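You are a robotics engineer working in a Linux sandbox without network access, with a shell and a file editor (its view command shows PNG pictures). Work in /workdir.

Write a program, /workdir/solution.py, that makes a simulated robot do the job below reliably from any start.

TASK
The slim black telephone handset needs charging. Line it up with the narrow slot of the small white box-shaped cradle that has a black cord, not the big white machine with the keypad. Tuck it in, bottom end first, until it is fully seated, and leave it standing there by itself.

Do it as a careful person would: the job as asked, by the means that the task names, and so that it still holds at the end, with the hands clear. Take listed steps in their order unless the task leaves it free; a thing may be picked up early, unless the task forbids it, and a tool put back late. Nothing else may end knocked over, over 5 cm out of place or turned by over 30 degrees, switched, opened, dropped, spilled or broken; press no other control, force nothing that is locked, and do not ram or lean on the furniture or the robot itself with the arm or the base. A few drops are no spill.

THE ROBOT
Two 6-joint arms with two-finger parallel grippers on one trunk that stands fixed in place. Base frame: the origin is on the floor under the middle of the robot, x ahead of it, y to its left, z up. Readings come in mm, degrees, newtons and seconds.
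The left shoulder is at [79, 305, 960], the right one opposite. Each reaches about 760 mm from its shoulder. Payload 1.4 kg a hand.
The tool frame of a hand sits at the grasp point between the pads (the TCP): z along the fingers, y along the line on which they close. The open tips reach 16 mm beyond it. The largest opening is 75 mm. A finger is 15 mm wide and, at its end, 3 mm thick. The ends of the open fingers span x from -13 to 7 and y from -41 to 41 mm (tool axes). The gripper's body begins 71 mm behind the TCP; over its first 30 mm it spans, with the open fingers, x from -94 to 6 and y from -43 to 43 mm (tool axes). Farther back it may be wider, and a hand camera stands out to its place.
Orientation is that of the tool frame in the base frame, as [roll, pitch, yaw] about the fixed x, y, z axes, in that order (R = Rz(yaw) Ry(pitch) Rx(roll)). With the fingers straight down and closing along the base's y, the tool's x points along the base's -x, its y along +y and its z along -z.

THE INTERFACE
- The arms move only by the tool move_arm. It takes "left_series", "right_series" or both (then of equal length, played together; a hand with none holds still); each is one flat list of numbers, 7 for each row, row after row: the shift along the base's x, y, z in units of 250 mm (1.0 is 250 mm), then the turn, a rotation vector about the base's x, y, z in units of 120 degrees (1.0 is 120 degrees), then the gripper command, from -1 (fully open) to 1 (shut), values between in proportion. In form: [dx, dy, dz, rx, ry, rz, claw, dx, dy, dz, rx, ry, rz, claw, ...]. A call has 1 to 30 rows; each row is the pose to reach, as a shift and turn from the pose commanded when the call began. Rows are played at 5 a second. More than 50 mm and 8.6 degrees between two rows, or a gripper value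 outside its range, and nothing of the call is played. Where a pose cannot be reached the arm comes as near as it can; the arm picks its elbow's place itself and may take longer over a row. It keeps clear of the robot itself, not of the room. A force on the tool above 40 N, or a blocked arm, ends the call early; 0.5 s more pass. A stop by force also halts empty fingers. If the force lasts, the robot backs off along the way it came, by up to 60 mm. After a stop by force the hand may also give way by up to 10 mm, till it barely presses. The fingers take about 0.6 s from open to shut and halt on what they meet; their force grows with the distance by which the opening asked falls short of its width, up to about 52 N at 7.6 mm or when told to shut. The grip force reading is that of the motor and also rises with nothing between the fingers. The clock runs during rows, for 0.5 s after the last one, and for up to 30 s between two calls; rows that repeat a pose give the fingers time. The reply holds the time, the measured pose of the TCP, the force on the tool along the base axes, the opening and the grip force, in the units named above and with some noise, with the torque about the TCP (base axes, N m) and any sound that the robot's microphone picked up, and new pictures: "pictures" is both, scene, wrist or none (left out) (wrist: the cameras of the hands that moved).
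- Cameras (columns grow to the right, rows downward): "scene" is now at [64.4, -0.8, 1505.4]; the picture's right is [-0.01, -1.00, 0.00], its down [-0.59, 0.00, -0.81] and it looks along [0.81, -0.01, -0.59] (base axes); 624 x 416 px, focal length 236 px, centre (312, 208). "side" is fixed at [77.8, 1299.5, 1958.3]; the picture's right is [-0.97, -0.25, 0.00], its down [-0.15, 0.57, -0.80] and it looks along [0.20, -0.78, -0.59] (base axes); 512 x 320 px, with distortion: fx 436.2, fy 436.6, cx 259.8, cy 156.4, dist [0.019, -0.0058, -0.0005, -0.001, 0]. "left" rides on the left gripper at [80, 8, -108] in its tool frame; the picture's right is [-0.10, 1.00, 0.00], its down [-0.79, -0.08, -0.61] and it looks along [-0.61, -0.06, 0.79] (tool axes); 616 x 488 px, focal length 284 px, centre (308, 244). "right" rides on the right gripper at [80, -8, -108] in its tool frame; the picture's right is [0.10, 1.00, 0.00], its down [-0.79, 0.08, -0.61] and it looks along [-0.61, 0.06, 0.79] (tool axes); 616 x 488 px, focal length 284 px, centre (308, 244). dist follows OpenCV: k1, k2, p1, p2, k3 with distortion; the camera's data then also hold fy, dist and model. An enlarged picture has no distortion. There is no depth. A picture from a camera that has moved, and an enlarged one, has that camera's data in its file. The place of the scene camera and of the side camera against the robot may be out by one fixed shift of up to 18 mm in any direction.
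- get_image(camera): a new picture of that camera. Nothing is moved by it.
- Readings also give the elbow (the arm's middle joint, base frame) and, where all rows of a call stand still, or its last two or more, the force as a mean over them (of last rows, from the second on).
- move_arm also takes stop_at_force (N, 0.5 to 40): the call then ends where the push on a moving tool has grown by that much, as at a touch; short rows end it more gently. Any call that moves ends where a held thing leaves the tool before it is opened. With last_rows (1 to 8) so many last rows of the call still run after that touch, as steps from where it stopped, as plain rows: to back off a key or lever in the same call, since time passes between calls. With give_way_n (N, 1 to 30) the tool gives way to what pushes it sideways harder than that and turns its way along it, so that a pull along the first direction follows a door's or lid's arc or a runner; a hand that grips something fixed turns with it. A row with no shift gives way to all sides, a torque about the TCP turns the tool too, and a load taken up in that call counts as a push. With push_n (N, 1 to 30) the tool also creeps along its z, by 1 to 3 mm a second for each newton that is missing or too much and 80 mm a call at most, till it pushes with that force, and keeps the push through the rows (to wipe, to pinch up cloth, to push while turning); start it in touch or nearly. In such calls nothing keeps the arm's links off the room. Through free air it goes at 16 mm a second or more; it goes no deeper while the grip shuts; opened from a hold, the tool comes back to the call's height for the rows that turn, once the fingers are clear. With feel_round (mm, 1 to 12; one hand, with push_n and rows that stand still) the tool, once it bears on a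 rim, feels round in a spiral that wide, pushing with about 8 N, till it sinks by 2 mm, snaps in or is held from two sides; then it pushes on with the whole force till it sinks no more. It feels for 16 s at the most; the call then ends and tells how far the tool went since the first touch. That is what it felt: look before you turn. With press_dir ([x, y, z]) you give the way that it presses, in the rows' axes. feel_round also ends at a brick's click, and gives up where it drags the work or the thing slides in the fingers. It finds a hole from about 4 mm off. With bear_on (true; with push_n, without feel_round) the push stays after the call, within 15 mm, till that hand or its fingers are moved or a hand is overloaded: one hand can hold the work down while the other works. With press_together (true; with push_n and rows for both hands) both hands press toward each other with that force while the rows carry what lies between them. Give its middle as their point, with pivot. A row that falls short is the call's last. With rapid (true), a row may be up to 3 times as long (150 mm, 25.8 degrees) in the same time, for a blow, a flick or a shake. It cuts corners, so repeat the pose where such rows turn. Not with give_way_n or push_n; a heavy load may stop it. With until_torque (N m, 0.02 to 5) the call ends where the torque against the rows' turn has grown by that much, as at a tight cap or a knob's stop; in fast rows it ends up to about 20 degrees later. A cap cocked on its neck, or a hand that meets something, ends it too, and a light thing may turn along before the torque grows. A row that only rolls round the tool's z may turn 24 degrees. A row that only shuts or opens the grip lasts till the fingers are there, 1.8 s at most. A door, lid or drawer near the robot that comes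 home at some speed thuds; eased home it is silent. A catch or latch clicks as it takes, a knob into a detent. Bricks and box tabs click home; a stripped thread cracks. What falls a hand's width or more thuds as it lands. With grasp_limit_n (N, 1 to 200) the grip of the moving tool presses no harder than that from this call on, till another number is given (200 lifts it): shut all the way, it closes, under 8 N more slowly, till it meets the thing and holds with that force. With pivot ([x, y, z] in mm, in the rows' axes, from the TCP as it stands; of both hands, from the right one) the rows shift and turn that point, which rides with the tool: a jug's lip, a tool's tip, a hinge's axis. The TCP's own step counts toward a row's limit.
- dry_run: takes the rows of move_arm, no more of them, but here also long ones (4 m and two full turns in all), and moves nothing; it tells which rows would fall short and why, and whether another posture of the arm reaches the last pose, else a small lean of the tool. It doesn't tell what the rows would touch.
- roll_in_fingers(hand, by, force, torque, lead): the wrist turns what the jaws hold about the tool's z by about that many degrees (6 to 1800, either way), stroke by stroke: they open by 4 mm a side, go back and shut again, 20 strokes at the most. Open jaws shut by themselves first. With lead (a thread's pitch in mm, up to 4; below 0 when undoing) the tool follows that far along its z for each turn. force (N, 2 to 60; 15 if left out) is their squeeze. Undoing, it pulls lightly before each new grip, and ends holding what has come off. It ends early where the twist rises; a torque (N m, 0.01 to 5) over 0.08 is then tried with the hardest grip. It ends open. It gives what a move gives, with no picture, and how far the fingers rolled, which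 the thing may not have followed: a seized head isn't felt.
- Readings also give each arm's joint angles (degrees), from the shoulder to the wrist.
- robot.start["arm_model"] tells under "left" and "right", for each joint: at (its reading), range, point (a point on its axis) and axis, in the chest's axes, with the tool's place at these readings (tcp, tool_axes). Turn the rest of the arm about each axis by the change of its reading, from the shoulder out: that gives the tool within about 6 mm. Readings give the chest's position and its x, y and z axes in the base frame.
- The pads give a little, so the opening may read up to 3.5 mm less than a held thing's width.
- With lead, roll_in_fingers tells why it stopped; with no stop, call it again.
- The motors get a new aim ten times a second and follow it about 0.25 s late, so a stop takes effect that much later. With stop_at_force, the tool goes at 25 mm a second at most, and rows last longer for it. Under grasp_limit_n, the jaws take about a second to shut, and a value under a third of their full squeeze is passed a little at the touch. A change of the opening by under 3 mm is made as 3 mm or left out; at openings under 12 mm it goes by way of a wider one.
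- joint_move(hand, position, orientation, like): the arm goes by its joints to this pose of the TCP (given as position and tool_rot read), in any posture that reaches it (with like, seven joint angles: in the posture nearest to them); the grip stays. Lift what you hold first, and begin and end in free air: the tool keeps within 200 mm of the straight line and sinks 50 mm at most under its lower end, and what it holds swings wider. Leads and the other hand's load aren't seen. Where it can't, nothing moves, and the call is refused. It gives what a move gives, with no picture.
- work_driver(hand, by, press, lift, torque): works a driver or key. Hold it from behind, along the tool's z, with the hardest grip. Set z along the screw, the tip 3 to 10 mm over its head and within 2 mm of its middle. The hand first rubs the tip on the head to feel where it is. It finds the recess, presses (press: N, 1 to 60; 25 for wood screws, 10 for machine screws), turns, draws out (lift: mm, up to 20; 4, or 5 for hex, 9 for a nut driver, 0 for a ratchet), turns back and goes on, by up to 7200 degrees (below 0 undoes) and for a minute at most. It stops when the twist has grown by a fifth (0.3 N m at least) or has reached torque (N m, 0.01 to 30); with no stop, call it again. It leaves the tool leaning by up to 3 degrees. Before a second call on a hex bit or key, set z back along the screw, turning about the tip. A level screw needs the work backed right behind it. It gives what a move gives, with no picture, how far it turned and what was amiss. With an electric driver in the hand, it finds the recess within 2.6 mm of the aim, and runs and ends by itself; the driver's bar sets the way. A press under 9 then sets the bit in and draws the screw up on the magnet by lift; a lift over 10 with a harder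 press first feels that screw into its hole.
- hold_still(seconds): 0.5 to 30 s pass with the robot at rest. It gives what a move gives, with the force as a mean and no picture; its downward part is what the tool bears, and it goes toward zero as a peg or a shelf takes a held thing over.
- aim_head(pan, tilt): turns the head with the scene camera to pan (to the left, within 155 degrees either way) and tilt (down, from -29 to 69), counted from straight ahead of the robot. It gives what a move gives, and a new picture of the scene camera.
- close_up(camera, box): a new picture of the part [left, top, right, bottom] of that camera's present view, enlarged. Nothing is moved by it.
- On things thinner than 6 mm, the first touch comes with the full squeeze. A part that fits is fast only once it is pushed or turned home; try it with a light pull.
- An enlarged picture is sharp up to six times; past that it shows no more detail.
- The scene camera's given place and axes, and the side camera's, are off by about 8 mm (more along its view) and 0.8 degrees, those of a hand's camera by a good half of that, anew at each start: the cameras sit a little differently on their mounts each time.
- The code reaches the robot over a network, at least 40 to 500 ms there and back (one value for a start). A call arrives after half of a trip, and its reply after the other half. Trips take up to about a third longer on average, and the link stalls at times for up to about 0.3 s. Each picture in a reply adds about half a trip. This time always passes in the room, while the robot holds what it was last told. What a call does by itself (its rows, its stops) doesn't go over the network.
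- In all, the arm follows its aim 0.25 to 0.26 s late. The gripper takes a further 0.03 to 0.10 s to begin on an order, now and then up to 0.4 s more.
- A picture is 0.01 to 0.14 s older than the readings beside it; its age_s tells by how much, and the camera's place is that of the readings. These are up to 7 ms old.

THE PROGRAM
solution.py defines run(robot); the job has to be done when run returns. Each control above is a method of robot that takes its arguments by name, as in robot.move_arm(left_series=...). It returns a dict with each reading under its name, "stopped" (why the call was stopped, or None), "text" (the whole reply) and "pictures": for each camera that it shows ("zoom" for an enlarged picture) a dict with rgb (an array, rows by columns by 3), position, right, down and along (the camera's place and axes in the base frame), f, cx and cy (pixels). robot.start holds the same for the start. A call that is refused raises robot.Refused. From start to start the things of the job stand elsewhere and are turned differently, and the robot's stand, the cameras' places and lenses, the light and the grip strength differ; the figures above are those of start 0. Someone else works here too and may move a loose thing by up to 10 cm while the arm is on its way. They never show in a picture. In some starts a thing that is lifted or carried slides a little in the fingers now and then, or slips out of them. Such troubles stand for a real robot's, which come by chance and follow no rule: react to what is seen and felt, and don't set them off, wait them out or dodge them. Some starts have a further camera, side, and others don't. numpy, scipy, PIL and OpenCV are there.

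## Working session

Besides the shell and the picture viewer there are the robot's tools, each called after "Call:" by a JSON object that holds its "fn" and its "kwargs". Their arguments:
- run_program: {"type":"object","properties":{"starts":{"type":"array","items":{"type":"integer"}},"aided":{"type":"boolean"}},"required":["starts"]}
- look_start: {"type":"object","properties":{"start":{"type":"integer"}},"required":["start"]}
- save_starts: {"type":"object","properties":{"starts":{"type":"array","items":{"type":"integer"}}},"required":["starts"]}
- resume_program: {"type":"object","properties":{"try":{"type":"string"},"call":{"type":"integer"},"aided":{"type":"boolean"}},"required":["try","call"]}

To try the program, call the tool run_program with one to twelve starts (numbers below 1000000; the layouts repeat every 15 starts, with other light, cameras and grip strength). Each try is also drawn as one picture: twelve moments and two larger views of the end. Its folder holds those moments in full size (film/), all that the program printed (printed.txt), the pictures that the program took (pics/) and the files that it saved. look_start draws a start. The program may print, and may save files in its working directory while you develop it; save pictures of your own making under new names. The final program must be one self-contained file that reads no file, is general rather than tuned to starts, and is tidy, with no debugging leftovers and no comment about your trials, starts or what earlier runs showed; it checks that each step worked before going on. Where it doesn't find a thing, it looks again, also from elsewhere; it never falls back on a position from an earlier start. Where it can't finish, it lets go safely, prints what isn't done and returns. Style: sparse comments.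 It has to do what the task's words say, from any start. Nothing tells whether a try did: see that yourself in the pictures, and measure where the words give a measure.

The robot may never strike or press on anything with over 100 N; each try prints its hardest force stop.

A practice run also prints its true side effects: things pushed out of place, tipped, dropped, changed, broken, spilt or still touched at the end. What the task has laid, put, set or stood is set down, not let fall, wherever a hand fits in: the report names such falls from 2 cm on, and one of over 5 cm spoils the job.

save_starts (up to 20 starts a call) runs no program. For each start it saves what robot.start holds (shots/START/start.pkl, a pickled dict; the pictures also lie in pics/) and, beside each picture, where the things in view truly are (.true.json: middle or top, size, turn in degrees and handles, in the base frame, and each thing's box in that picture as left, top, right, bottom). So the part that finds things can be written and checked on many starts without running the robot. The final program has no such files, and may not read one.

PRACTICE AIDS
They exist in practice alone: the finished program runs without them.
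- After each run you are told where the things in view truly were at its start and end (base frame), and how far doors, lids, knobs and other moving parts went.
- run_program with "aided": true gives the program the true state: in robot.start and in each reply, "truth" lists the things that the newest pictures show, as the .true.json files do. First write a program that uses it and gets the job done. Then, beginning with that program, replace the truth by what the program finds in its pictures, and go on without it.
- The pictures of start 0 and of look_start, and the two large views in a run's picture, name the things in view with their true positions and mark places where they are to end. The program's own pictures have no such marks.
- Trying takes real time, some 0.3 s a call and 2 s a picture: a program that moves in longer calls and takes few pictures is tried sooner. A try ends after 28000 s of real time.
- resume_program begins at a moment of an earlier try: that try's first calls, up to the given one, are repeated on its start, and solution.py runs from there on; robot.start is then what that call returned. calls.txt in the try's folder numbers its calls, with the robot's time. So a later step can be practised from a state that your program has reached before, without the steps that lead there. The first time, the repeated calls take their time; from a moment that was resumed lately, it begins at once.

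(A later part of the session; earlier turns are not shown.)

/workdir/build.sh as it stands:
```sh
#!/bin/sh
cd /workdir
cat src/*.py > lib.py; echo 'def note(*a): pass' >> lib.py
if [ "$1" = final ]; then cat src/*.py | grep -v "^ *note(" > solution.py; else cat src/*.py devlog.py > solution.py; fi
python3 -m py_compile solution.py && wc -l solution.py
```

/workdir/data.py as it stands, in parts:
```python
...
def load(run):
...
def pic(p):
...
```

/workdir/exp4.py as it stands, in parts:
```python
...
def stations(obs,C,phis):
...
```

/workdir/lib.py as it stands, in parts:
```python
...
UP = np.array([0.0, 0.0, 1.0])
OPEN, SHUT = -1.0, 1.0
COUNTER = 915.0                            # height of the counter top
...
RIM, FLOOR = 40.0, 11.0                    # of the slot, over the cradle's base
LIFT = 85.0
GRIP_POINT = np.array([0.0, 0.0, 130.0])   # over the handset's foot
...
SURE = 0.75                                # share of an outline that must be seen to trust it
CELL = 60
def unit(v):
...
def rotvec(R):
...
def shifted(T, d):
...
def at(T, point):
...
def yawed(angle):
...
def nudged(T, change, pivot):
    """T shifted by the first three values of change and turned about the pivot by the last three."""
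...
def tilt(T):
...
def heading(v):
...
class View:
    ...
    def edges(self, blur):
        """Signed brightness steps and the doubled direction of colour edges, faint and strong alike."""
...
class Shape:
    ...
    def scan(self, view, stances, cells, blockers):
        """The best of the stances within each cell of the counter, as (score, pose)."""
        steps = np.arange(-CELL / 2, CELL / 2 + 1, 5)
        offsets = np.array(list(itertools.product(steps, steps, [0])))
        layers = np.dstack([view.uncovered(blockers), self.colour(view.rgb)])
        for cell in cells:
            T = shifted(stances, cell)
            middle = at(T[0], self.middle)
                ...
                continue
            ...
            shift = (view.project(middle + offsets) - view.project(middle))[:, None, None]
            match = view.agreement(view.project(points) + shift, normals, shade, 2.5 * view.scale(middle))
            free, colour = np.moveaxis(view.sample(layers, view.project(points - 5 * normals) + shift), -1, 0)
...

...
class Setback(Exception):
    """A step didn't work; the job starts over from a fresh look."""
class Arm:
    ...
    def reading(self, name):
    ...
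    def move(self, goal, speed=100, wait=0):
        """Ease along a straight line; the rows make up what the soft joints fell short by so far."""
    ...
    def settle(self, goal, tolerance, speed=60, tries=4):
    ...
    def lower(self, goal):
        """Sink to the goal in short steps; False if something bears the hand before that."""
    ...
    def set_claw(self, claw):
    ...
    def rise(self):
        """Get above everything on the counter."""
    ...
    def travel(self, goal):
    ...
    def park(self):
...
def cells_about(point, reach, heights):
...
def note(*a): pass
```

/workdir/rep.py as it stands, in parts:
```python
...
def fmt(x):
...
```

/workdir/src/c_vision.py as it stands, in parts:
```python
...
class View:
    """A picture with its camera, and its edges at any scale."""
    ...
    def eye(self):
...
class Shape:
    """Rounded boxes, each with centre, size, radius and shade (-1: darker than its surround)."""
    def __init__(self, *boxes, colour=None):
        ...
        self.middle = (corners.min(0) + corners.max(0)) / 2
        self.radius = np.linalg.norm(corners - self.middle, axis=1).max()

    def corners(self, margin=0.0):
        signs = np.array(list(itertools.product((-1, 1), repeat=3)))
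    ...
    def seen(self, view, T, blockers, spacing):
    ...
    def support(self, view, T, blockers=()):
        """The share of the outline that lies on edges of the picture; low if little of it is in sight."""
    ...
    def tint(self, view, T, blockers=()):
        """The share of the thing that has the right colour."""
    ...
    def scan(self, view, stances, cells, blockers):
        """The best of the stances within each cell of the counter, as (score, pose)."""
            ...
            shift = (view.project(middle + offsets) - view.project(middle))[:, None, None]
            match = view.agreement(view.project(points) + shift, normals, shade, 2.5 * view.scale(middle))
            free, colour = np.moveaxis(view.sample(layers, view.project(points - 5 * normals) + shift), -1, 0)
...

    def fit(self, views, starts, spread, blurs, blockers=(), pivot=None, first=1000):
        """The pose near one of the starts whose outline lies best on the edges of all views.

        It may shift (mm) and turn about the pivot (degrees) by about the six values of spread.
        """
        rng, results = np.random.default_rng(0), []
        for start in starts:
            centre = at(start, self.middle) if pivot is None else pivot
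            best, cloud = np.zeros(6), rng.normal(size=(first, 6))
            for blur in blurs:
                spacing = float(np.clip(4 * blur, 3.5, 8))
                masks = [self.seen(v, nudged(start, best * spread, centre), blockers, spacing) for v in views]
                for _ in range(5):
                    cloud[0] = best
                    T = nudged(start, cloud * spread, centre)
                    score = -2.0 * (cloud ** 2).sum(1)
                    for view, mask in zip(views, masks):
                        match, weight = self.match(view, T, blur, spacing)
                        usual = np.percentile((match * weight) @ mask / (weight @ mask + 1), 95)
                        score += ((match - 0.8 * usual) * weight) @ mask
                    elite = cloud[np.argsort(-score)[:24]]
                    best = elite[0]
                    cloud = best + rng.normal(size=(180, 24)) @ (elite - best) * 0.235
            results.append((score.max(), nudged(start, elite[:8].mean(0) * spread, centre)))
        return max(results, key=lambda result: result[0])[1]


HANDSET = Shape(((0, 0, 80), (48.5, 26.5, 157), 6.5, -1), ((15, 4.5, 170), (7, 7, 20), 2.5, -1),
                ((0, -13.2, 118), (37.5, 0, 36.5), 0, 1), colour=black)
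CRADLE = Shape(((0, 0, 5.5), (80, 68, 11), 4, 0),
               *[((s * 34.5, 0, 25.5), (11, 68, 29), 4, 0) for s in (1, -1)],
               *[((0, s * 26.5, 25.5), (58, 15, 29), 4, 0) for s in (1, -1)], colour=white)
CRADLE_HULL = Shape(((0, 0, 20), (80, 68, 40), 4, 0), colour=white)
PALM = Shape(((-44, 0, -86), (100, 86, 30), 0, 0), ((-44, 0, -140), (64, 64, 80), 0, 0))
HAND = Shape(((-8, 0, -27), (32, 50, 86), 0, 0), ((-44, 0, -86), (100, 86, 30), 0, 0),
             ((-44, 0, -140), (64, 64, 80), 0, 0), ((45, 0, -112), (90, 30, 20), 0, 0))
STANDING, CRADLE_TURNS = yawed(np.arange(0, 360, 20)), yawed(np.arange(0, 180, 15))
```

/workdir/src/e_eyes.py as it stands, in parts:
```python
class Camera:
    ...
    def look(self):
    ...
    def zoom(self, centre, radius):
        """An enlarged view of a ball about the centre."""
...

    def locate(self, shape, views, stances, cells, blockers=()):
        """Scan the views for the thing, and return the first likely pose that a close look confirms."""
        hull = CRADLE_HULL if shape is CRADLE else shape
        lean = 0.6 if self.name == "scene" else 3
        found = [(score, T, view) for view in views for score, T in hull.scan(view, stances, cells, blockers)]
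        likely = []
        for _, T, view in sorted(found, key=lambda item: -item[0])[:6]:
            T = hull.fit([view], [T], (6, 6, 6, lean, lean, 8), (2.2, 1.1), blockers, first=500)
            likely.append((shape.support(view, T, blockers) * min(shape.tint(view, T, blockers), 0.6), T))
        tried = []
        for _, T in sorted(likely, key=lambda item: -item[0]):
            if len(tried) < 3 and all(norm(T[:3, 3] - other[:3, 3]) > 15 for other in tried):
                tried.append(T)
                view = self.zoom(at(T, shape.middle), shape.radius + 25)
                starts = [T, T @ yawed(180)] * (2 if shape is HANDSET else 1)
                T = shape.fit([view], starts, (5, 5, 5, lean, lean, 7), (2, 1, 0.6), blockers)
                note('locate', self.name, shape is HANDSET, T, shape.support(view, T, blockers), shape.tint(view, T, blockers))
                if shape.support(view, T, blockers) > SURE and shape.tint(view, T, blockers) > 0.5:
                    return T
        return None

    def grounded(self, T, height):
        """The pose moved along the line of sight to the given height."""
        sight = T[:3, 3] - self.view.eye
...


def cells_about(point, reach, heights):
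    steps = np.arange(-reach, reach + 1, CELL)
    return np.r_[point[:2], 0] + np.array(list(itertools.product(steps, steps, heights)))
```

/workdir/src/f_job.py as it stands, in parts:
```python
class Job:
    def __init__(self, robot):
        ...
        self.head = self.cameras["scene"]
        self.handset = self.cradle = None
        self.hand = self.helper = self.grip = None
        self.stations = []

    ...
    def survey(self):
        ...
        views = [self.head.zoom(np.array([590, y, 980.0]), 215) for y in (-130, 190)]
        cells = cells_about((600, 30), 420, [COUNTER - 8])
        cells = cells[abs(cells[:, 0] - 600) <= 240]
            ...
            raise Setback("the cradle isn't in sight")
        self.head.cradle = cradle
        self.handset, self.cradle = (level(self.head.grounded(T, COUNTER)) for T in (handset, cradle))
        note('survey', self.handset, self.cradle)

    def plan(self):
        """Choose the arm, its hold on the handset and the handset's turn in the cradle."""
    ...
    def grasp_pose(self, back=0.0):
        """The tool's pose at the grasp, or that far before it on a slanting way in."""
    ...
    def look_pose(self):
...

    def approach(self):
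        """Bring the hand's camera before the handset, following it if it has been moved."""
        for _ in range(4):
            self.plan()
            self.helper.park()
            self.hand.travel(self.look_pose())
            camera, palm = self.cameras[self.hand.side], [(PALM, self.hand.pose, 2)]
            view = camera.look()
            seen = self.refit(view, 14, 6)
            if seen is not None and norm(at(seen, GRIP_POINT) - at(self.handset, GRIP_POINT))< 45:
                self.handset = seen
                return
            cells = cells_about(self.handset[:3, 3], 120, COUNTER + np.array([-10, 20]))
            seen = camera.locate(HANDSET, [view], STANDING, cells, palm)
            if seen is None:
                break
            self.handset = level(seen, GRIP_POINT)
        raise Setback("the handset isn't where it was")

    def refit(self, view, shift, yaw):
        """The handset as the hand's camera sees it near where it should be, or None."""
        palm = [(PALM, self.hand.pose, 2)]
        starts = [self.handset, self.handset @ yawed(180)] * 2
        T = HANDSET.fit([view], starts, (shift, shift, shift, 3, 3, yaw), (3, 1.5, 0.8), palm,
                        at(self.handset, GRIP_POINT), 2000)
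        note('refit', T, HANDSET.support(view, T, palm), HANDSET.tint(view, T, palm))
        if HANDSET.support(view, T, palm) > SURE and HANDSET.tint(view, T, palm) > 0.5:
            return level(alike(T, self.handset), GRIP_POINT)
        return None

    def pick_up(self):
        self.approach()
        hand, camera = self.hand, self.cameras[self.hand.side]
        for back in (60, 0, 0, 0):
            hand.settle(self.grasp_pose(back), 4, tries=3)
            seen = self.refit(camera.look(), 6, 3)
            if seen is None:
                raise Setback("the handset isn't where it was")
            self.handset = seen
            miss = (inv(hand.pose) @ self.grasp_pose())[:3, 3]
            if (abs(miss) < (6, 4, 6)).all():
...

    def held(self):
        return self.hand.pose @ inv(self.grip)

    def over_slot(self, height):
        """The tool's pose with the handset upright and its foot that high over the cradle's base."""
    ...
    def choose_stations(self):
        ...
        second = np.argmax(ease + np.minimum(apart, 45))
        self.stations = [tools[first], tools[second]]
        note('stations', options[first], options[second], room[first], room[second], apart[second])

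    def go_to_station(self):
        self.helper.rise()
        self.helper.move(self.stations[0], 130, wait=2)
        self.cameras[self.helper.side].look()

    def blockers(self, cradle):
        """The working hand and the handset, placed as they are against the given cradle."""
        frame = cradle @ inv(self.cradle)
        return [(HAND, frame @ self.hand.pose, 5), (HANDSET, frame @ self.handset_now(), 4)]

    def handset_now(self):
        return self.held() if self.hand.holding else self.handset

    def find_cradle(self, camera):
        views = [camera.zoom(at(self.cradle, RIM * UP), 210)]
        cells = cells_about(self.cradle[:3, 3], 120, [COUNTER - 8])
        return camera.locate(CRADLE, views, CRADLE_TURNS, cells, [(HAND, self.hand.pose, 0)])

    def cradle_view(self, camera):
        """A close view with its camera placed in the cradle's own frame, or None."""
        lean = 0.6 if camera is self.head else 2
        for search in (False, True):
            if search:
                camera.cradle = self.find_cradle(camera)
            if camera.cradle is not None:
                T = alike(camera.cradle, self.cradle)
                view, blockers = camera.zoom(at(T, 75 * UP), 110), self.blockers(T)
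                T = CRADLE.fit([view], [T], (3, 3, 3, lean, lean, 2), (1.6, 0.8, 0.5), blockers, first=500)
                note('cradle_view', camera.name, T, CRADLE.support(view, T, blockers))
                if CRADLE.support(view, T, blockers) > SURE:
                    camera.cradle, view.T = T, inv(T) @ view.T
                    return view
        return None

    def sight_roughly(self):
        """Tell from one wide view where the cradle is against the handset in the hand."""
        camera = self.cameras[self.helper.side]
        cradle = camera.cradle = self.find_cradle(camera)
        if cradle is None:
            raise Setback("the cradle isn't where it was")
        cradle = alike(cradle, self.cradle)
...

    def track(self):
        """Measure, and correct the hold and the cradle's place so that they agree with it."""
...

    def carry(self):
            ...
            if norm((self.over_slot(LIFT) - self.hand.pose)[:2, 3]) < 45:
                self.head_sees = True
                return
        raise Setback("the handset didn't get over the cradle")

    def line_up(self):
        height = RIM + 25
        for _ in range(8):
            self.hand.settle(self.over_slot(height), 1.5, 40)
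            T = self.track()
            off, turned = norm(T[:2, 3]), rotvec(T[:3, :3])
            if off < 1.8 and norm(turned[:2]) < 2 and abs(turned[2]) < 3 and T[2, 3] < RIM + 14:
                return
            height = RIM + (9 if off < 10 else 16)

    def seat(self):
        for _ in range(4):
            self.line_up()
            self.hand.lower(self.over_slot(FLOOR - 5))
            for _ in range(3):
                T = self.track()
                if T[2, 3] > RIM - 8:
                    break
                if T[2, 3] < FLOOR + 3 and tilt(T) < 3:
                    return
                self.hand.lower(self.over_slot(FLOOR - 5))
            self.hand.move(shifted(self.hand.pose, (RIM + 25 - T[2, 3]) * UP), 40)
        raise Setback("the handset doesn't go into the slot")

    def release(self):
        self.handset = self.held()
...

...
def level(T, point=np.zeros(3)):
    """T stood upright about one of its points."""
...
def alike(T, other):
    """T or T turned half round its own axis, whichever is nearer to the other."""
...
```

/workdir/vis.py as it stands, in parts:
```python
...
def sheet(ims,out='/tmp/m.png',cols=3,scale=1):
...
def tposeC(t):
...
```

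```bash
cd /workdir && python3 - <<'E'
import re
p='src/c_vision.py'; s=open(p).read()
old=s[s.index('    def fit(self, views'):s.index('HANDSET = Shape(')]
new='''    def fit(self, views, starts, spread, blurs, blockers=(), pivot=None, first=1000):
        """The pose near one of the starts whose outline lies best on the edges of all views.

        spread: about how far it may shift along and across the line of sight (mm), lean and turn (degrees).
        """
        rng, results = np.random.default_rng(0), []
        depth, shift, lean, yaw = spread
        for start in starts:
            centre = at(start, self.middle if pivot is None else pivot)
            sight = np.r_[unit(centre - views[0].eye), 0, 0, 0]
            scale = np.diag([shift] * 3 + [lean, lean, yaw]) + (depth - shift) * np.outer(sight, sight)
            best, cloud = np.zeros(6), rng.normal(size=(first, 6))
            for blur in blurs:
                spacing = float(np.clip(4 * blur, 3.5, 8))
                masks = [self.seen(v, nudged(start, best @ scale, centre), blockers, spacing) for v in views]
                for _ in range(5):
                    cloud[0] = best
                    T = nudged(start, cloud @ scale, centre)
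                    score = -2.0 * (cloud ** 2).sum(1)
                    for view, mask in zip(views, masks):
                        match, weight = self.match(view, T, blur, spacing)
                        usual = np.percentile((match * weight) @ mask / (weight @ mask + 1), 95)
                        score += ((match - 0.8 * usual) * weight) @ mask
                    elite = cloud[np.argsort(-score)[:24]]
                    best = elite[0]
                    cloud = best + rng.normal(size=(180, 24)) @ (elite - best) * 0.235
            results.append(nudged(start, elite[:8].mean(0) @ scale, centre))
        return max(results, key=lambda T: sum(self.support(view, T, blockers) for view in views))


'''
s=s.replace(old,new); open(p,'w').write(s)
E
cat > t15.py <<'E'
from rep import *
import time
L=load('runs/007_start23'); C=tposeC(dict(centre=[533,-57,935],yaw=0))
ims=[]
for i,j in ((32,33),(46,47),(54,56),(72,74),(80,83),(90,None)):
    v=View(pic(L[i]['pictures']['zoom'])); t0=time.time()
    cells=cells_about(C[:3,3],120,COUNTER+np.array([-30,0,30]))
    found=sorted(CRADLE_HULL.scan(v,CRADLE_TURNS,cells,[]),key=lambda x:-x[0])[:6]; t1=time.time()
    out=[]
    for sc,T0 in found:
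        T=CRADLE_HULL.fit([v],[T0],(25,6,3,8),(2.2,1.1),first=500)
        out.append((CRADLE.support(v,T),sc,T0,T))
    out.sort(key=lambda x:-x[0])
    for o in out[:3]: print(i,fmt(list(o)))
    T=out[0][3]
    if j:
        z=View(pic(L[j]['pictures']['zoom']))
        for _ in range(3):
            T=CRADLE.fit([z],[T],(12,4,2.5,4),(1.6,.8,.5)); print('     ',fmt(T),fmt(CRADLE.support(z,T)))
    print('   time',fmt([t1-t0,time.time()-t1]))
E
./build.sh; python3 t15.py
```

```text
867 solution.py
32 [0.91 11.94 <573.0 -27.0 915.0 y0 t0.0,0.0> <562.7 -56.3 932.2 y0 t0.8,-2.0>]
32 [0.91 8.77 <588.0 -12.0 915.0 y0 t0.0,0.0> <562.5 -56.7 932.5 y-0 t0.6,-2.2>]
32 [0.90 9.21 <548.0 -77.0 945.0 y0 t0.0,0.0> <562.2 -57.3 932.7 y-0 t0.4,-2.0>]
      <563.8 -54.2 930.9 y-0 t0.8,-2.1> 0.97
      <563.7 -54.2 930.9 y-0 t0.8,-2.1> 0.97
      <563.8 -54.2 930.9 y-0 t0.8,-2.1> 0.97
   time [1.08 1.88]
46 [0.94 6.43 <583.0 -27.0 885.0 y15 t0.0,0.0> <531.6 -36.0 907.9 y1 t0.6,3.0>]
46 [0.94 6.38 <563.0 -22.0 885.0 y165 t0.0,0.0> <532.7 -35.4 907.2 y-180 t0.4,2.9>]
46 [0.93 6.94 <513.0 -27.0 915.0 y30 t0.0,0.0> <530.3 -36.2 908.5 y1 t1.0,3.2>]
      <535.6 -34.0 905.9 y0 t1.6,2.2> 0.99
      <535.7 -34.0 905.8 y0 t1.6,2.2> 0.99
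      <535.6 -34.0 905.9 y0 t1.6,2.2> 0.99
   time [0.99 1.60]
54 [0.82 9.79 <573.0 -27.0 915.0 y0 t0.0,0.0> <562.4 -57.5 932.6 y-0 t0.4,-1.6>]
54 [0.69 7.25 <553.0 -72.0 945.0 y90 t0.0,0.0> <558.1 -56.3 931.4 y85 t-5.6,-2.9>]
54 [0.60 7.39 <623.0 28.0 885.0 y165 t0.0,0.0> <614.8 15.7 888.9 y171 t1.3,-7.3>]
      <563.8 -54.8 931.3 y-0 t0.8,-2.1> 0.87
      <563.8 -54.8 931.3 y-0 t0.8,-2.1> 0.87
      <563.8 -54.8 931.3 y-0 t0.8,-2.1> 0.87
   time [1.02 1.54]
72 [0.84 9.89 <573.0 -27.0 915.0 y0 t0.0,0.0> <562.3 -58.0 932.7 y-1 t0.1,-1.6>]
72 [0.70 7.29 <553.0 -72.0 945.0 y90 t0.0,0.0> <558.5 -54.7 930.1 y85 t-5.6,-1.8>]
72 [0.61 7.04 <623.0 8.0 885.0 y45 t0.0,0.0> <622.9 5.2 891.5 y54 t-4.9,0.9>]
      <563.7 -55.1 931.0 y-0 t0.8,-2.0> 0.85
      <563.8 -55.1 931.1 y-0 t0.7,-2.0> 0.85
      <563.7 -55.1 931.2 y-0 t0.9,-2.0> 0.85
   time [0.81 1.38]
80 [0.90 5.43 <578.0 -27.0 885.0 y15 t0.0,0.0> <534.6 -34.4 906.6 y0 t1.4,2.5>]
80 [0.68 7.40 <508.0 -47.0 915.0 y105 t0.0,0.0> <561.5 -22.2 891.2 y92 t1.6,-0.9>]
80 [0.67 4.75 <518.0 -27.0 915.0 y30 t0.0,0.0> <556.3 -12.0 889.5 y20 t0.1,4.8>]
      <535.5 -33.9 906.0 y0 t1.7,2.1> 0.92
      <535.6 -33.9 906.0 y0 t1.7,2.1> 0.92
      <535.5 -33.9 906.0 y0 t1.7,2.1> 0.92
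   time [0.64 1.08]
90 [0.67 7.08 <553.0 -72.0 945.0 y90 t0.0,0.0> <560.1 -52.5 929.4 y86 t-5.2,-2.2>]
90 [0.65 9.30 <573.0 -27.0 915.0 y0 t0.0,0.0> <578.1 -23.0 908.4 y2 t-5.0,-0.0>]
90 [0.62 6.89 <598.0 33.0 885.0 y0 t0.0,0.0> <592.5 5.7 893.3 y-0 t-0.5,-1.6>]
   time [0.79 0.60]
```

```bash
cd /workdir && cat > t16.py <<'E'
from rep import *
L=load('runs/007_start23'); ims=[]
for i in (90,80,54):
    v=View(pic(L[i]['pictures']['zoom'])); sc=v.scale(np.array([550,-50,935.]))
    E=v.edges(2.5*sc); ims.append(v.rgb.astype('uint8'))
    ims.append(np.dstack([np.clip(np.hypot(E[...,0],E[...,1])*100,0,255)]*3).astype('uint8'))
    ims.append(np.dstack([np.clip(np.hypot(E[...,2],E[...,3])*255,0,255)]*3).astype('uint8'))
sheet(ims,cols=3,scale=.8)
E
python3 t16.py
```

```text
(no output)
```

View /tmp/m.png

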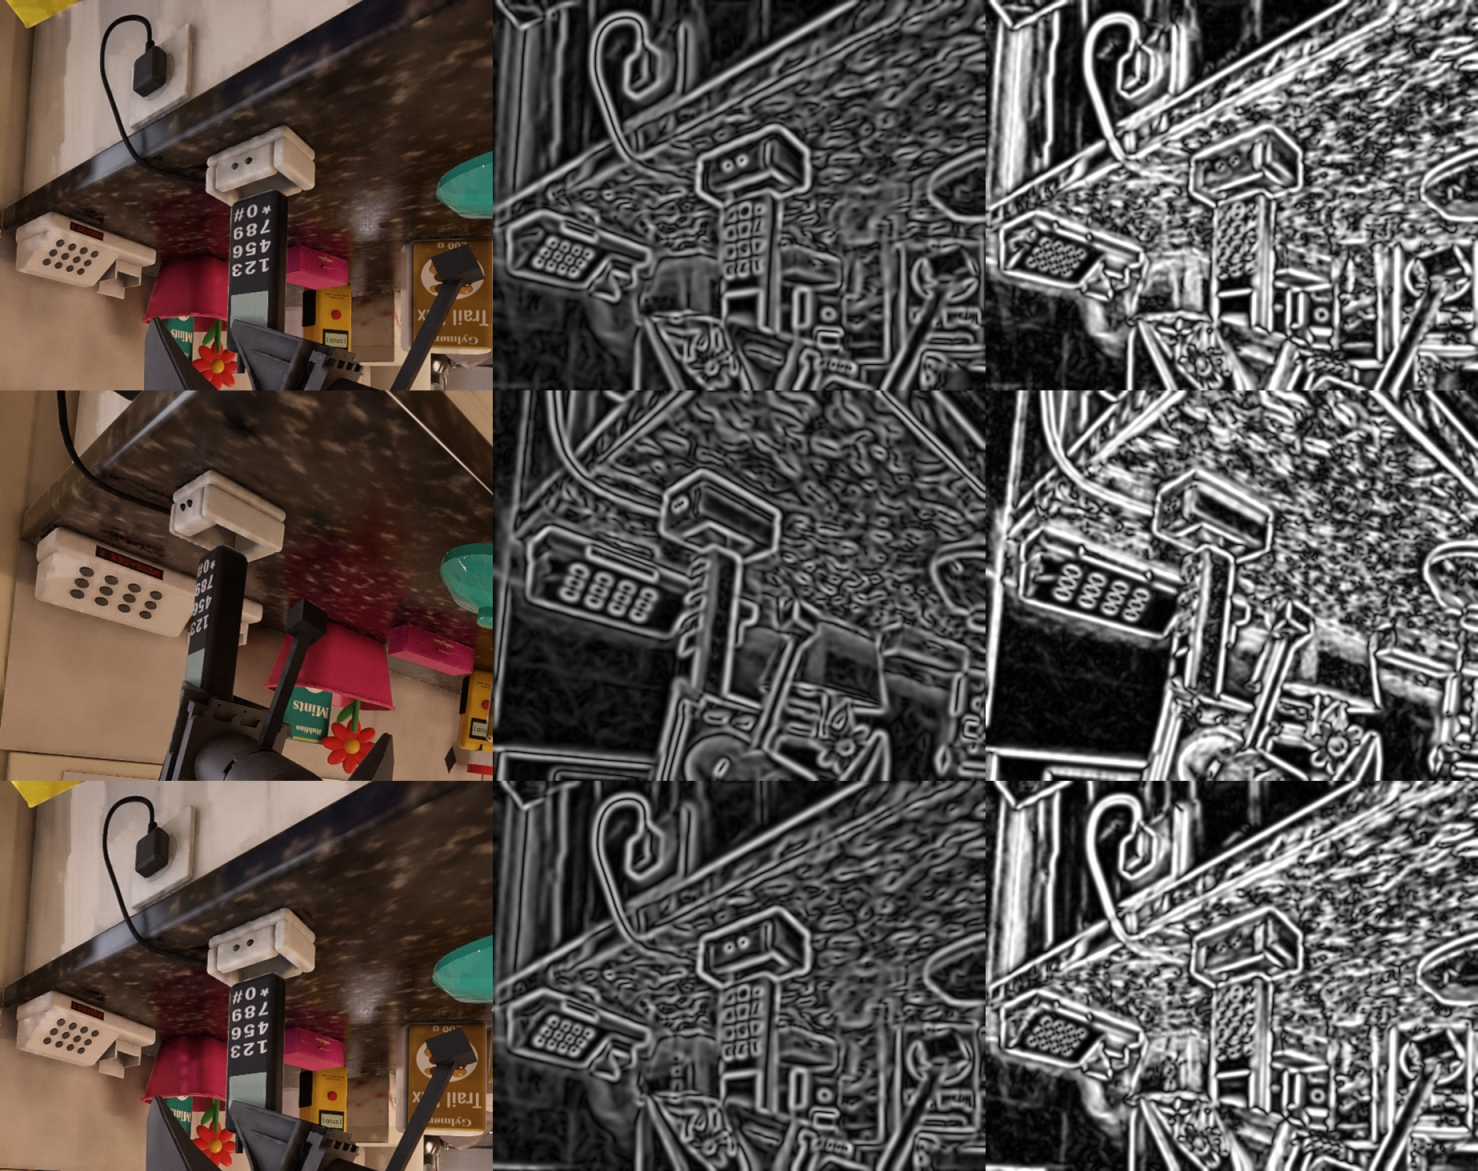

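```bash
cd /workdir && cat > t15.py <<'E'
from rep import *
import time
L=load('runs/007_start23'); C=tposeC(dict(centre=[533,-57,935],yaw=0))
TR={0:np.array([563.8,-54.5,931]),1:np.array([535.6,-34,906])}
for shade,blur,hs,fb in ((1,2.5,(-30,0,30),(2.2,1.1)),(1,4,(-30,0,30),(4,2,1.1)),(1,4,(-30,-15,0,15,30),(3,1.2)),(1,5,(-25,0,25),(4,2,1.1))):
  H=Shape(((0, 0, 20), (80, 68, 40), 4, shade), colour=white); lib.SCANBLUR=blur
  print(shade,blur,hs,fb)
  for k,i in enumerate((32,46,54,80,72,80,90)):
    v=View(pic(L[i]['pictures']['zoom'])); t0=time.time()
    cells=cells_about(C[:3,3],120,COUNTER+np.array(hs))
    found=sorted(H.scan(v,CRADLE_TURNS,cells,[]),key=lambda x:-x[0])[:6]; t1=time.time()
    out=[]
    for sc,T0 in found:
        T=H.fit([v],[T0],(25,6,3,8),fb,first=500)
        out.append((round(sc,1),round(CRADLE.support(v,T),2),int(norm(T[:3,3]-TR[k%2])),int(heading(T[:3,0]))%180))
    print('  ',i,fmt(out))
E
sed -i 's/shade, 2.5 \* view.scale(middle))/shade, SCANBLUR * view.scale(middle))/' lib.py; python3 t15.py
```

```text
1 2.5 (-30, 0, 30) (2.2, 1.1)
   32 [[10.50 0.91 2 0] [9.40 0.56 25 85] [9.30 0.90 2 0] [8.80 0.56 28 86] [6.40 0.60 10 84] [6.00 0.42 92 174]]
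   46 [[9.40 0.62 40 79] [8.80 0.70 46 85] [5.80 0.71 9 97] [5.30 0.94 2 0] [4.10 0.71 9 97] [2.60 0.91 6 0]]
   54 [[8.30 0.57 83 0] [6.90 0.51 29 89] [6.50 0.81 1 0] [6.40 0.81 1 0] [6.30 0.66 82 171] [6.30 0.37 172 177]]
   80 [[8.60 0.61 56 84] [6.00 0.89 2 0] [2.80 0.89 3 0] [2.30 0.89 1 0] [2.30 0.79 181 7] [2.00 0.53 182 97]]
   72 [[8.00 0.56 29 89] [7.30 0.59 78 178] [5.70 0.83 2 0] [5.60 0.48 152 55] [5.60 0.62 67 171] [5.20 0.69 6 86]]
   80 [[8.60 0.61 56 84] [6.00 0.89 2 0] [2.80 0.89 3 0] [2.30 0.89 1 0] [2.30 0.79 181 7] [2.00 0.53 182 97]]
   90 [[8.00 0.63 81 0] [7.50 0.52 30 89] [6.80 0.61 83 172] [6.60 0.82 2 0] [6.10 0.57 30 87] [4.80 0.55 145 75]]
1 4 (-30, 0, 30) (4, 2, 1.1)
   32 [[14.60 0.91 1 0] [13.00 0.63 47 82] [10.80 0.91 1 0] [10.20 0.57 24 85] [8.70 0.56 31 85] [8.50 0.63 48 82]]
   46 [[13.60 0.93 4 0] [10.30 0.62 40 80] [7.80 0.60 36 79] [6.10 0.94 3 0] [5.80 0.71 9 98] [3.60 0.92 5 0]]
   54 [[9.10 0.81 1 0] [8.40 0.56 44 83] [8.30 0.63 69 173] [8.10 0.81 2 0] [6.80 0.28 184 0] [6.50 0.67 81 171]]
   80 [[10.70 0.66 37 86] [10.40 0.89 2 0] [5.50 0.65 39 86] [4.10 0.89 3 0] [3.60 0.89 2 0] [2.60 0.79 182 7]]
   72 [[9.10 0.42 51 83] [7.40 0.83 2 0] [7.30 0.59 77 178] [6.90 0.55 65 89] [6.10 0.62 68 172] [4.80 0.34 167 86]]
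   80 [[10.70 0.66 37 86] [10.40 0.89 2 0] [5.50 0.65 39 86] [4.10 0.89 3 0] [3.60 0.89 2 0] [2.60 0.79 182 7]]
   90 [[8.90 0.50 34 87] [8.20 0.82 2 0] [7.90 0.56 30 87] [7.80 0.62 79 172] [6.90 0.64 76 171] [5.80 0.58 90 172]]
1 4 (-30, -15, 0, 15, 30) (3, 1.2)
   32 [[14.60 0.91 2 0] [14.00 0.91 1 0] [13.00 0.61 45 84] [12.20 0.91 1 0] [11.00 0.91 1 0] [10.80 0.82 3 178]]
   46 [[16.30 0.61 41 80] [13.60 0.93 4 0] [10.80 0.94 3 0] [10.30 0.61 40 80] [9.40 0.61 41 80] [9.00 0.93 3 0]]
   54 [[9.20 0.82 1 0] [9.10 0.82 1 0] [8.40 0.56 43 83] [8.30 0.66 82 171] [8.20 0.55 81 0] [8.10 0.81 0 0]]
   80 [[12.70 0.65 37 82] [10.70 0.61 55 84] [10.40 0.89 3 0] [8.70 0.89 2 0] [5.60 0.89 2 0] [5.60 0.63 39 82]]
   72 [[9.10 0.56 29 90] [8.20 0.55 27 90] [8.00 0.58 80 179] [7.40 0.84 3 0] [7.40 0.84 2 0] [7.30 0.58 80 178]]
   80 [[12.70 0.65 37 82] [10.70 0.61 55 84] [10.40 0.89 3 0] [8.70 0.89 2 0] [5.60 0.89 2 0] [5.60 0.63 39 82]]
   90 [[8.90 0.50 31 88] [8.50 0.82 3 0] [8.20 0.81 3 0] [8.00 0.66 80 1] [7.90 0.64 10 86] [7.80 0.60 92 172]]
1 5 (-25, 0, 25) (4, 2, 1.1)
   32 [[15.50 0.91 1 0] [14.30 0.63 46 82] [12.00 0.90 2 0] [11.80 0.91 2 0] [10.60 0.57 24 85] [8.40 0.56 31 85]]
   46 [[14.50 0.93 4 0] [13.00 0.61 38 79] [12.70 0.75 49 83] [8.90 0.66 39 81] [8.30 0.94 3 0] [7.60 0.61 38 79]]
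   54 [[10.00 0.81 1 0] [9.30 0.56 44 83] [8.30 0.81 2 0] [8.30 0.81 1 0] [6.90 0.36 177 175] [6.30 0.58 140 75]]
   80 [[12.70 0.64 41 83] [11.60 0.66 36 86] [10.70 0.89 2 0] [6.20 0.89 2 0] [5.10 0.62 42 87] [4.70 0.89 3 0]]
   72 [[9.70 0.42 54 82] [8.50 0.83 2 0] [7.50 0.62 64 171] [7.00 0.55 65 89] [7.00 0.33 177 175] [5.40 0.26 148 57]]
   80 [[12.70 0.64 41 83] [11.60 0.66 36 86] [10.70 0.89 2 0] [6.20 0.89 2 0] [5.10 0.62 42 87] [4.70 0.89 3 0]]
   90 [[9.50 0.46 38 85] [9.20 0.82 2 0] [8.20 0.56 30 87] [8.10 0.82 2 0] [6.90 0.30 178 1] [5.60 0.55 137 74]]
```

```bash
cd /workdir && python3 - <<'E'
p='src/c_vision.py'; s=open(p).read()
s=s.replace("CRADLE_HULL = Shape(((0, 0, 20), (80, 68, 40), 4, 0), colour=white)","CRADLE_HULL = Shape(((0, 0, 20), (80, 68, 40), 4, 1), colour=white)")
s=s.replace("""        self.radius = np.linalg.norm(corners - self.middle, axis=1).max()
""","""        self.radius = np.linalg.norm(corners - self.middle, axis=1).max()
        self.coarse = np.ptp(corners, axis=0).min() / 10
""")
s=s.replace("shade, 2.5 * view.scale(middle))","shade, self.coarse * view.scale(middle))")
open(p,'w').write(s)

p='src/e_eyes.py'; s=open(p).read()
old=s[s.index('    def locate('):s.index('    def grounded(')]
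new='''    def locate(self, shape, views, stances, cells, blockers=()):
        """Scan the views for the thing, and return the likely pose that a close look confirms best."""
        hull, mistakable = (CRADLE_HULL, (0, 90)) if shape is CRADLE else (shape, (0,))
        depth, lean = (8, 0.6) if self.name == "scene" else (25, 3)
        found = [(score, T, view) for view in views for score, T in hull.scan(view, stances, cells, blockers)]
        likely = []
        for (_, T, view), angle in itertools.product(sorted(found, key=lambda item: -item[0])[:6], mistakable):
            T = hull.fit([view], [T @ yawed(angle)], (depth, 6, lean, 8), (hull.coarse, 2, 1.1), blockers, first=500)
            likely.append((shape.support(view, T, blockers) * min(shape.tint(view, T, blockers), 0.6), T))
        tried = []
        for _, T in sorted(likely, key=lambda item: -item[0]):
            if all(norm(T[:3, 3] - other[:3, 3]) > 15 for _, other in tried):
                view = self.zoom(at(T, shape.middle), shape.radius + 25)
                starts = [T, T @ yawed(180)] * 2 if shape is HANDSET else [T, T]
                T = shape.fit([view], starts, (0.6 * depth, 5, lean, 7), (2, 1, 0.6), blockers)
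                tried.append((shape.support(view, T, blockers) * (shape.tint(view, T, blockers) > 0.5), T))
                note('locate', self.name, shape is HANDSET, T, shape.support(view, T, blockers), shape.tint(view, T, blockers))
                if tried[-1][0] > 0.9 or len(tried) == 3:
                    break
        support, T = max(tried, key=lambda item: item[0], default=(0, None))
        return T if support > SURE else None

'''
s=s.replace(old,new).replace("        self.cradle = None\n","")
s=s.replace("""def cells_about(point, reach, heights):
    steps = np.arange(-reach, reach + 1, CELL)
    return np.r_[point[:2], 0] + np.array(list(itertools.product(steps, steps, heights)))
""","""def cells_about(point, reach, heights=(-30, 0, 30)):
    steps = np.arange(-reach, reach + 1, CELL)
    return np.r_[point[:2], COUNTER] + np.array(list(itertools.product(steps, steps, heights)))


class Station:
    \"\"\"A pose of the free hand, and where its camera last saw the cradle from there.\"\"\"

    def __init__(self, tool):
        self.tool, self.cradle = tool, None
""")
open(p,'w').write(s)

p='src/f_job.py'; s=open(p).read()
s=s.replace("cells = cells_about((600, 30), 420, [COUNTER - 8])","cells = cells_about((600, 30), 420, [-8])")
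s=s.replace("        self.head.cradle = cradle\n","")
old=s[s.index('    def approach('):s.index('    def held(')]
new='''    def approach(self):
        """Bring the hand's camera before the handset, following it if it has been moved."""
        for _ in range(4):
            self.plan()
            self.helper.park()
            self.hand.travel(self.look_pose())
            camera, before = self.cameras[self.hand.side], self.handset
            seen = camera.locate(HANDSET, [camera.look()], STANDING, cells_about(before[:3, 3], 120),
                                 [(PALM, self.hand.pose, 2)])
            if seen is None:
                break
            self.handset = level(alike(seen, before), GRIP_POINT)
            moved = inv(before) @ self.handset
            if norm(at(moved, GRIP_POINT)[:2]) < 45 and abs(heading(moved[:3, 0])) < 12:
                return
        raise Setback("the handset isn't where it was")

    def refit(self):
        """Follow the handset in the hand's camera as the hand comes near."""
        view, palm = self.cameras[self.hand.side].look(), [(PALM, self.hand.pose, 2)]
        T = HANDSET.fit([view], [self.handset] * 2, (4, 7, 3, 2), (3, 1.5, 0.8), palm, GRIP_POINT, 2000)
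        note('refit', T, HANDSET.support(view, T, palm), HANDSET.tint(view, T, palm))
        if HANDSET.support(view, T, palm) < SURE or HANDSET.tint(view, T, palm) < 0.5:
            raise Setback("the handset isn't where it was")
        self.handset = shifted(self.handset, at(T, GRIP_POINT) - at(self.handset, GRIP_POINT))

    def pick_up(self):
        self.approach()
        hand = self.hand
        for back in (70, 0, 0, 0):
            hand.settle(self.grasp_pose(back), 4, tries=3)
            self.refit()
            miss = (inv(hand.pose) @ self.grasp_pose())[:3, 3]
            if (abs(miss) < (8, 4, 8)).all():
                break
        hand.set_claw(SHUT)
        width = 28 if abs(self.grip[1, 1]) > 0.5 else 50
        if abs(hand.reading("grip_width") - width + 1) > 5:
            raise Setback("the fingers didn't get a proper hold")
        self.home = hand.pose
        hand.settle(shifted(hand.pose, LIFT * UP), 8, tries=2)

'''
s=s.replace(old,new)
s=s.replace("self.stations = [tools[first], tools[second]]","self.stations = [Station(tools[first]), Station(tools[second])]")
old=s[s.index('    def go_to_station('):s.index('    def track(')]
new='''    def go_to_station(self):
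        self.helper.rise()
        self.helper.move(self.stations[0].tool, 130, wait=2)
        self.cameras[self.helper.side].look()

    def handset_now(self):
        return self.held() if self.hand.holding else self.handset

    def find_cradle(self):
        camera = self.cameras[self.helper.side]
        views, cells = [camera.zoom(at(self.cradle, RIM * UP), 210)], cells_about(self.cradle[:3, 3], 120)
        T = camera.locate(CRADLE, views, CRADLE_TURNS, cells, [(HAND, self.hand.pose, 0)])
        if T is None:
            raise Setback("the cradle isn't where it was")
        self.stations[0].cradle = alike(T, self.cradle)

    def cradle_view(self):
        """A close view from the present station, with its camera placed in the cradle's own frame."""
        camera, station = self.cameras[self.helper.side], self.stations[0]
        for search in (station.cradle is None, True):
            if search:
                self.find_cradle()
            T = station.cradle
            frame = T @ inv(self.cradle)
            blockers = [(HAND, frame @ self.hand.pose, 5), (HANDSET, frame @ self.handset_now(), 4)]
            view = camera.zoom(at(T, 75 * UP), 110)
            T = CRADLE.fit([view], [T, T], (6, 3, 1.5, 2), (1.6, 0.8, 0.5), blockers, first=500)
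            note('cradle_view', camera.name, T, CRADLE.support(view, T, blockers))
            if CRADLE.support(view, T, blockers) > (SURE if search else 0.88):
                station.cradle, view.T = T, inv(T) @ view.T
                return view
        raise Setback("the cradle can't be made out")

    def sight_roughly(self):
        """Tell from one wide view where the cradle is against the handset in the hand."""
        self.find_cradle()
        view, cradle = self.cameras[self.helper.side].view, self.stations[0].cradle
        starts = [self.held(), cradle @ inv(self.cradle) @ self.held()] * 2
        blockers = [(PALM, self.helper.pose, 2), (CRADLE_HULL, cradle, 0)]
        handset = HANDSET.fit([view], starts, (15, 15, 4, 4), (5, 2.5, 1.2), blockers, first=3000)
        note('rough', cradle, handset, HANDSET.support(view, handset, blockers))
        offset = inv(cradle) @ handset
        if abs(rotvec(cradle[:3, :3] @ self.cradle[:3, :3].T)[2]) > 10:
            self.cradle = level(cradle)
        self.cradle[:3, 3] += at(self.held(), GRIP_POINT) - at(self.cradle @ offset, GRIP_POINT)

    def measure(self):
        """The handset's pose in the cradle's frame, from two sides."""
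        frame = inv(self.cradle)
        guess = frame @ self.handset_now()
        blockers = [(CRADLE_HULL, np.eye(4), 0) if guess[2, 3] < RIM - 5 else (CRADLE, np.eye(4), 0),
                    (HAND, frame @ self.hand.pose, 3)]
        views = [self.cradle_view()]
        self.stations.reverse()
        self.go_to_station()
        views.append(self.cradle_view())
        T = HANDSET.fit(views, [guess, guess @ yawed(180)] * 2, (5, 5, 3, 3), (2.5, 1.2, 0.6), blockers, first=1500)
        support = [HANDSET.support(view, T, blockers) for view in views]
        note('measure', T, guess, support)
        if max(support) < SURE:
            raise Setback("the handset can't be made out over the cradle")
        return alike(T, guess)

'''
s=s.replace(old,new)
s=s.replace("                self.head_sees = True\n","")
old=s[s.index('    def line_up('):s.index('    def release(')]
new='''    def line_up(self):
        for _ in range(6):
            self.hand.settle(self.over_slot(RIM + 22), 3, 40, tries=2)
            T = self.track()
            turned = rotvec(T[:3, :3])
            if norm(T[:2, 3]) < 5 and norm(turned[:2]) < 2.5 and abs(turned[2]) < 4:
                return

    def seat(self):
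        for _ in range(4):
            self.line_up()
            self.hand.lower(self.over_slot(FLOOR - 5))
            for _ in range(3):
                T = self.track()
                if T[2, 3] > RIM - 8:
                    break
                if T[2, 3] < FLOOR + 3 and tilt(T) < 3:
                    return
                self.hand.lower(self.over_slot(FLOOR - 5))
            self.hand.move(shifted(self.hand.pose, (RIM + 25 - T[2, 3]) * UP), 40)
        raise Setback("the handset doesn't go into the slot")

'''
s=s.replace(old,new)
open(p,'w').write(s)
E
./build.sh
```

```text
850 solution.py
```

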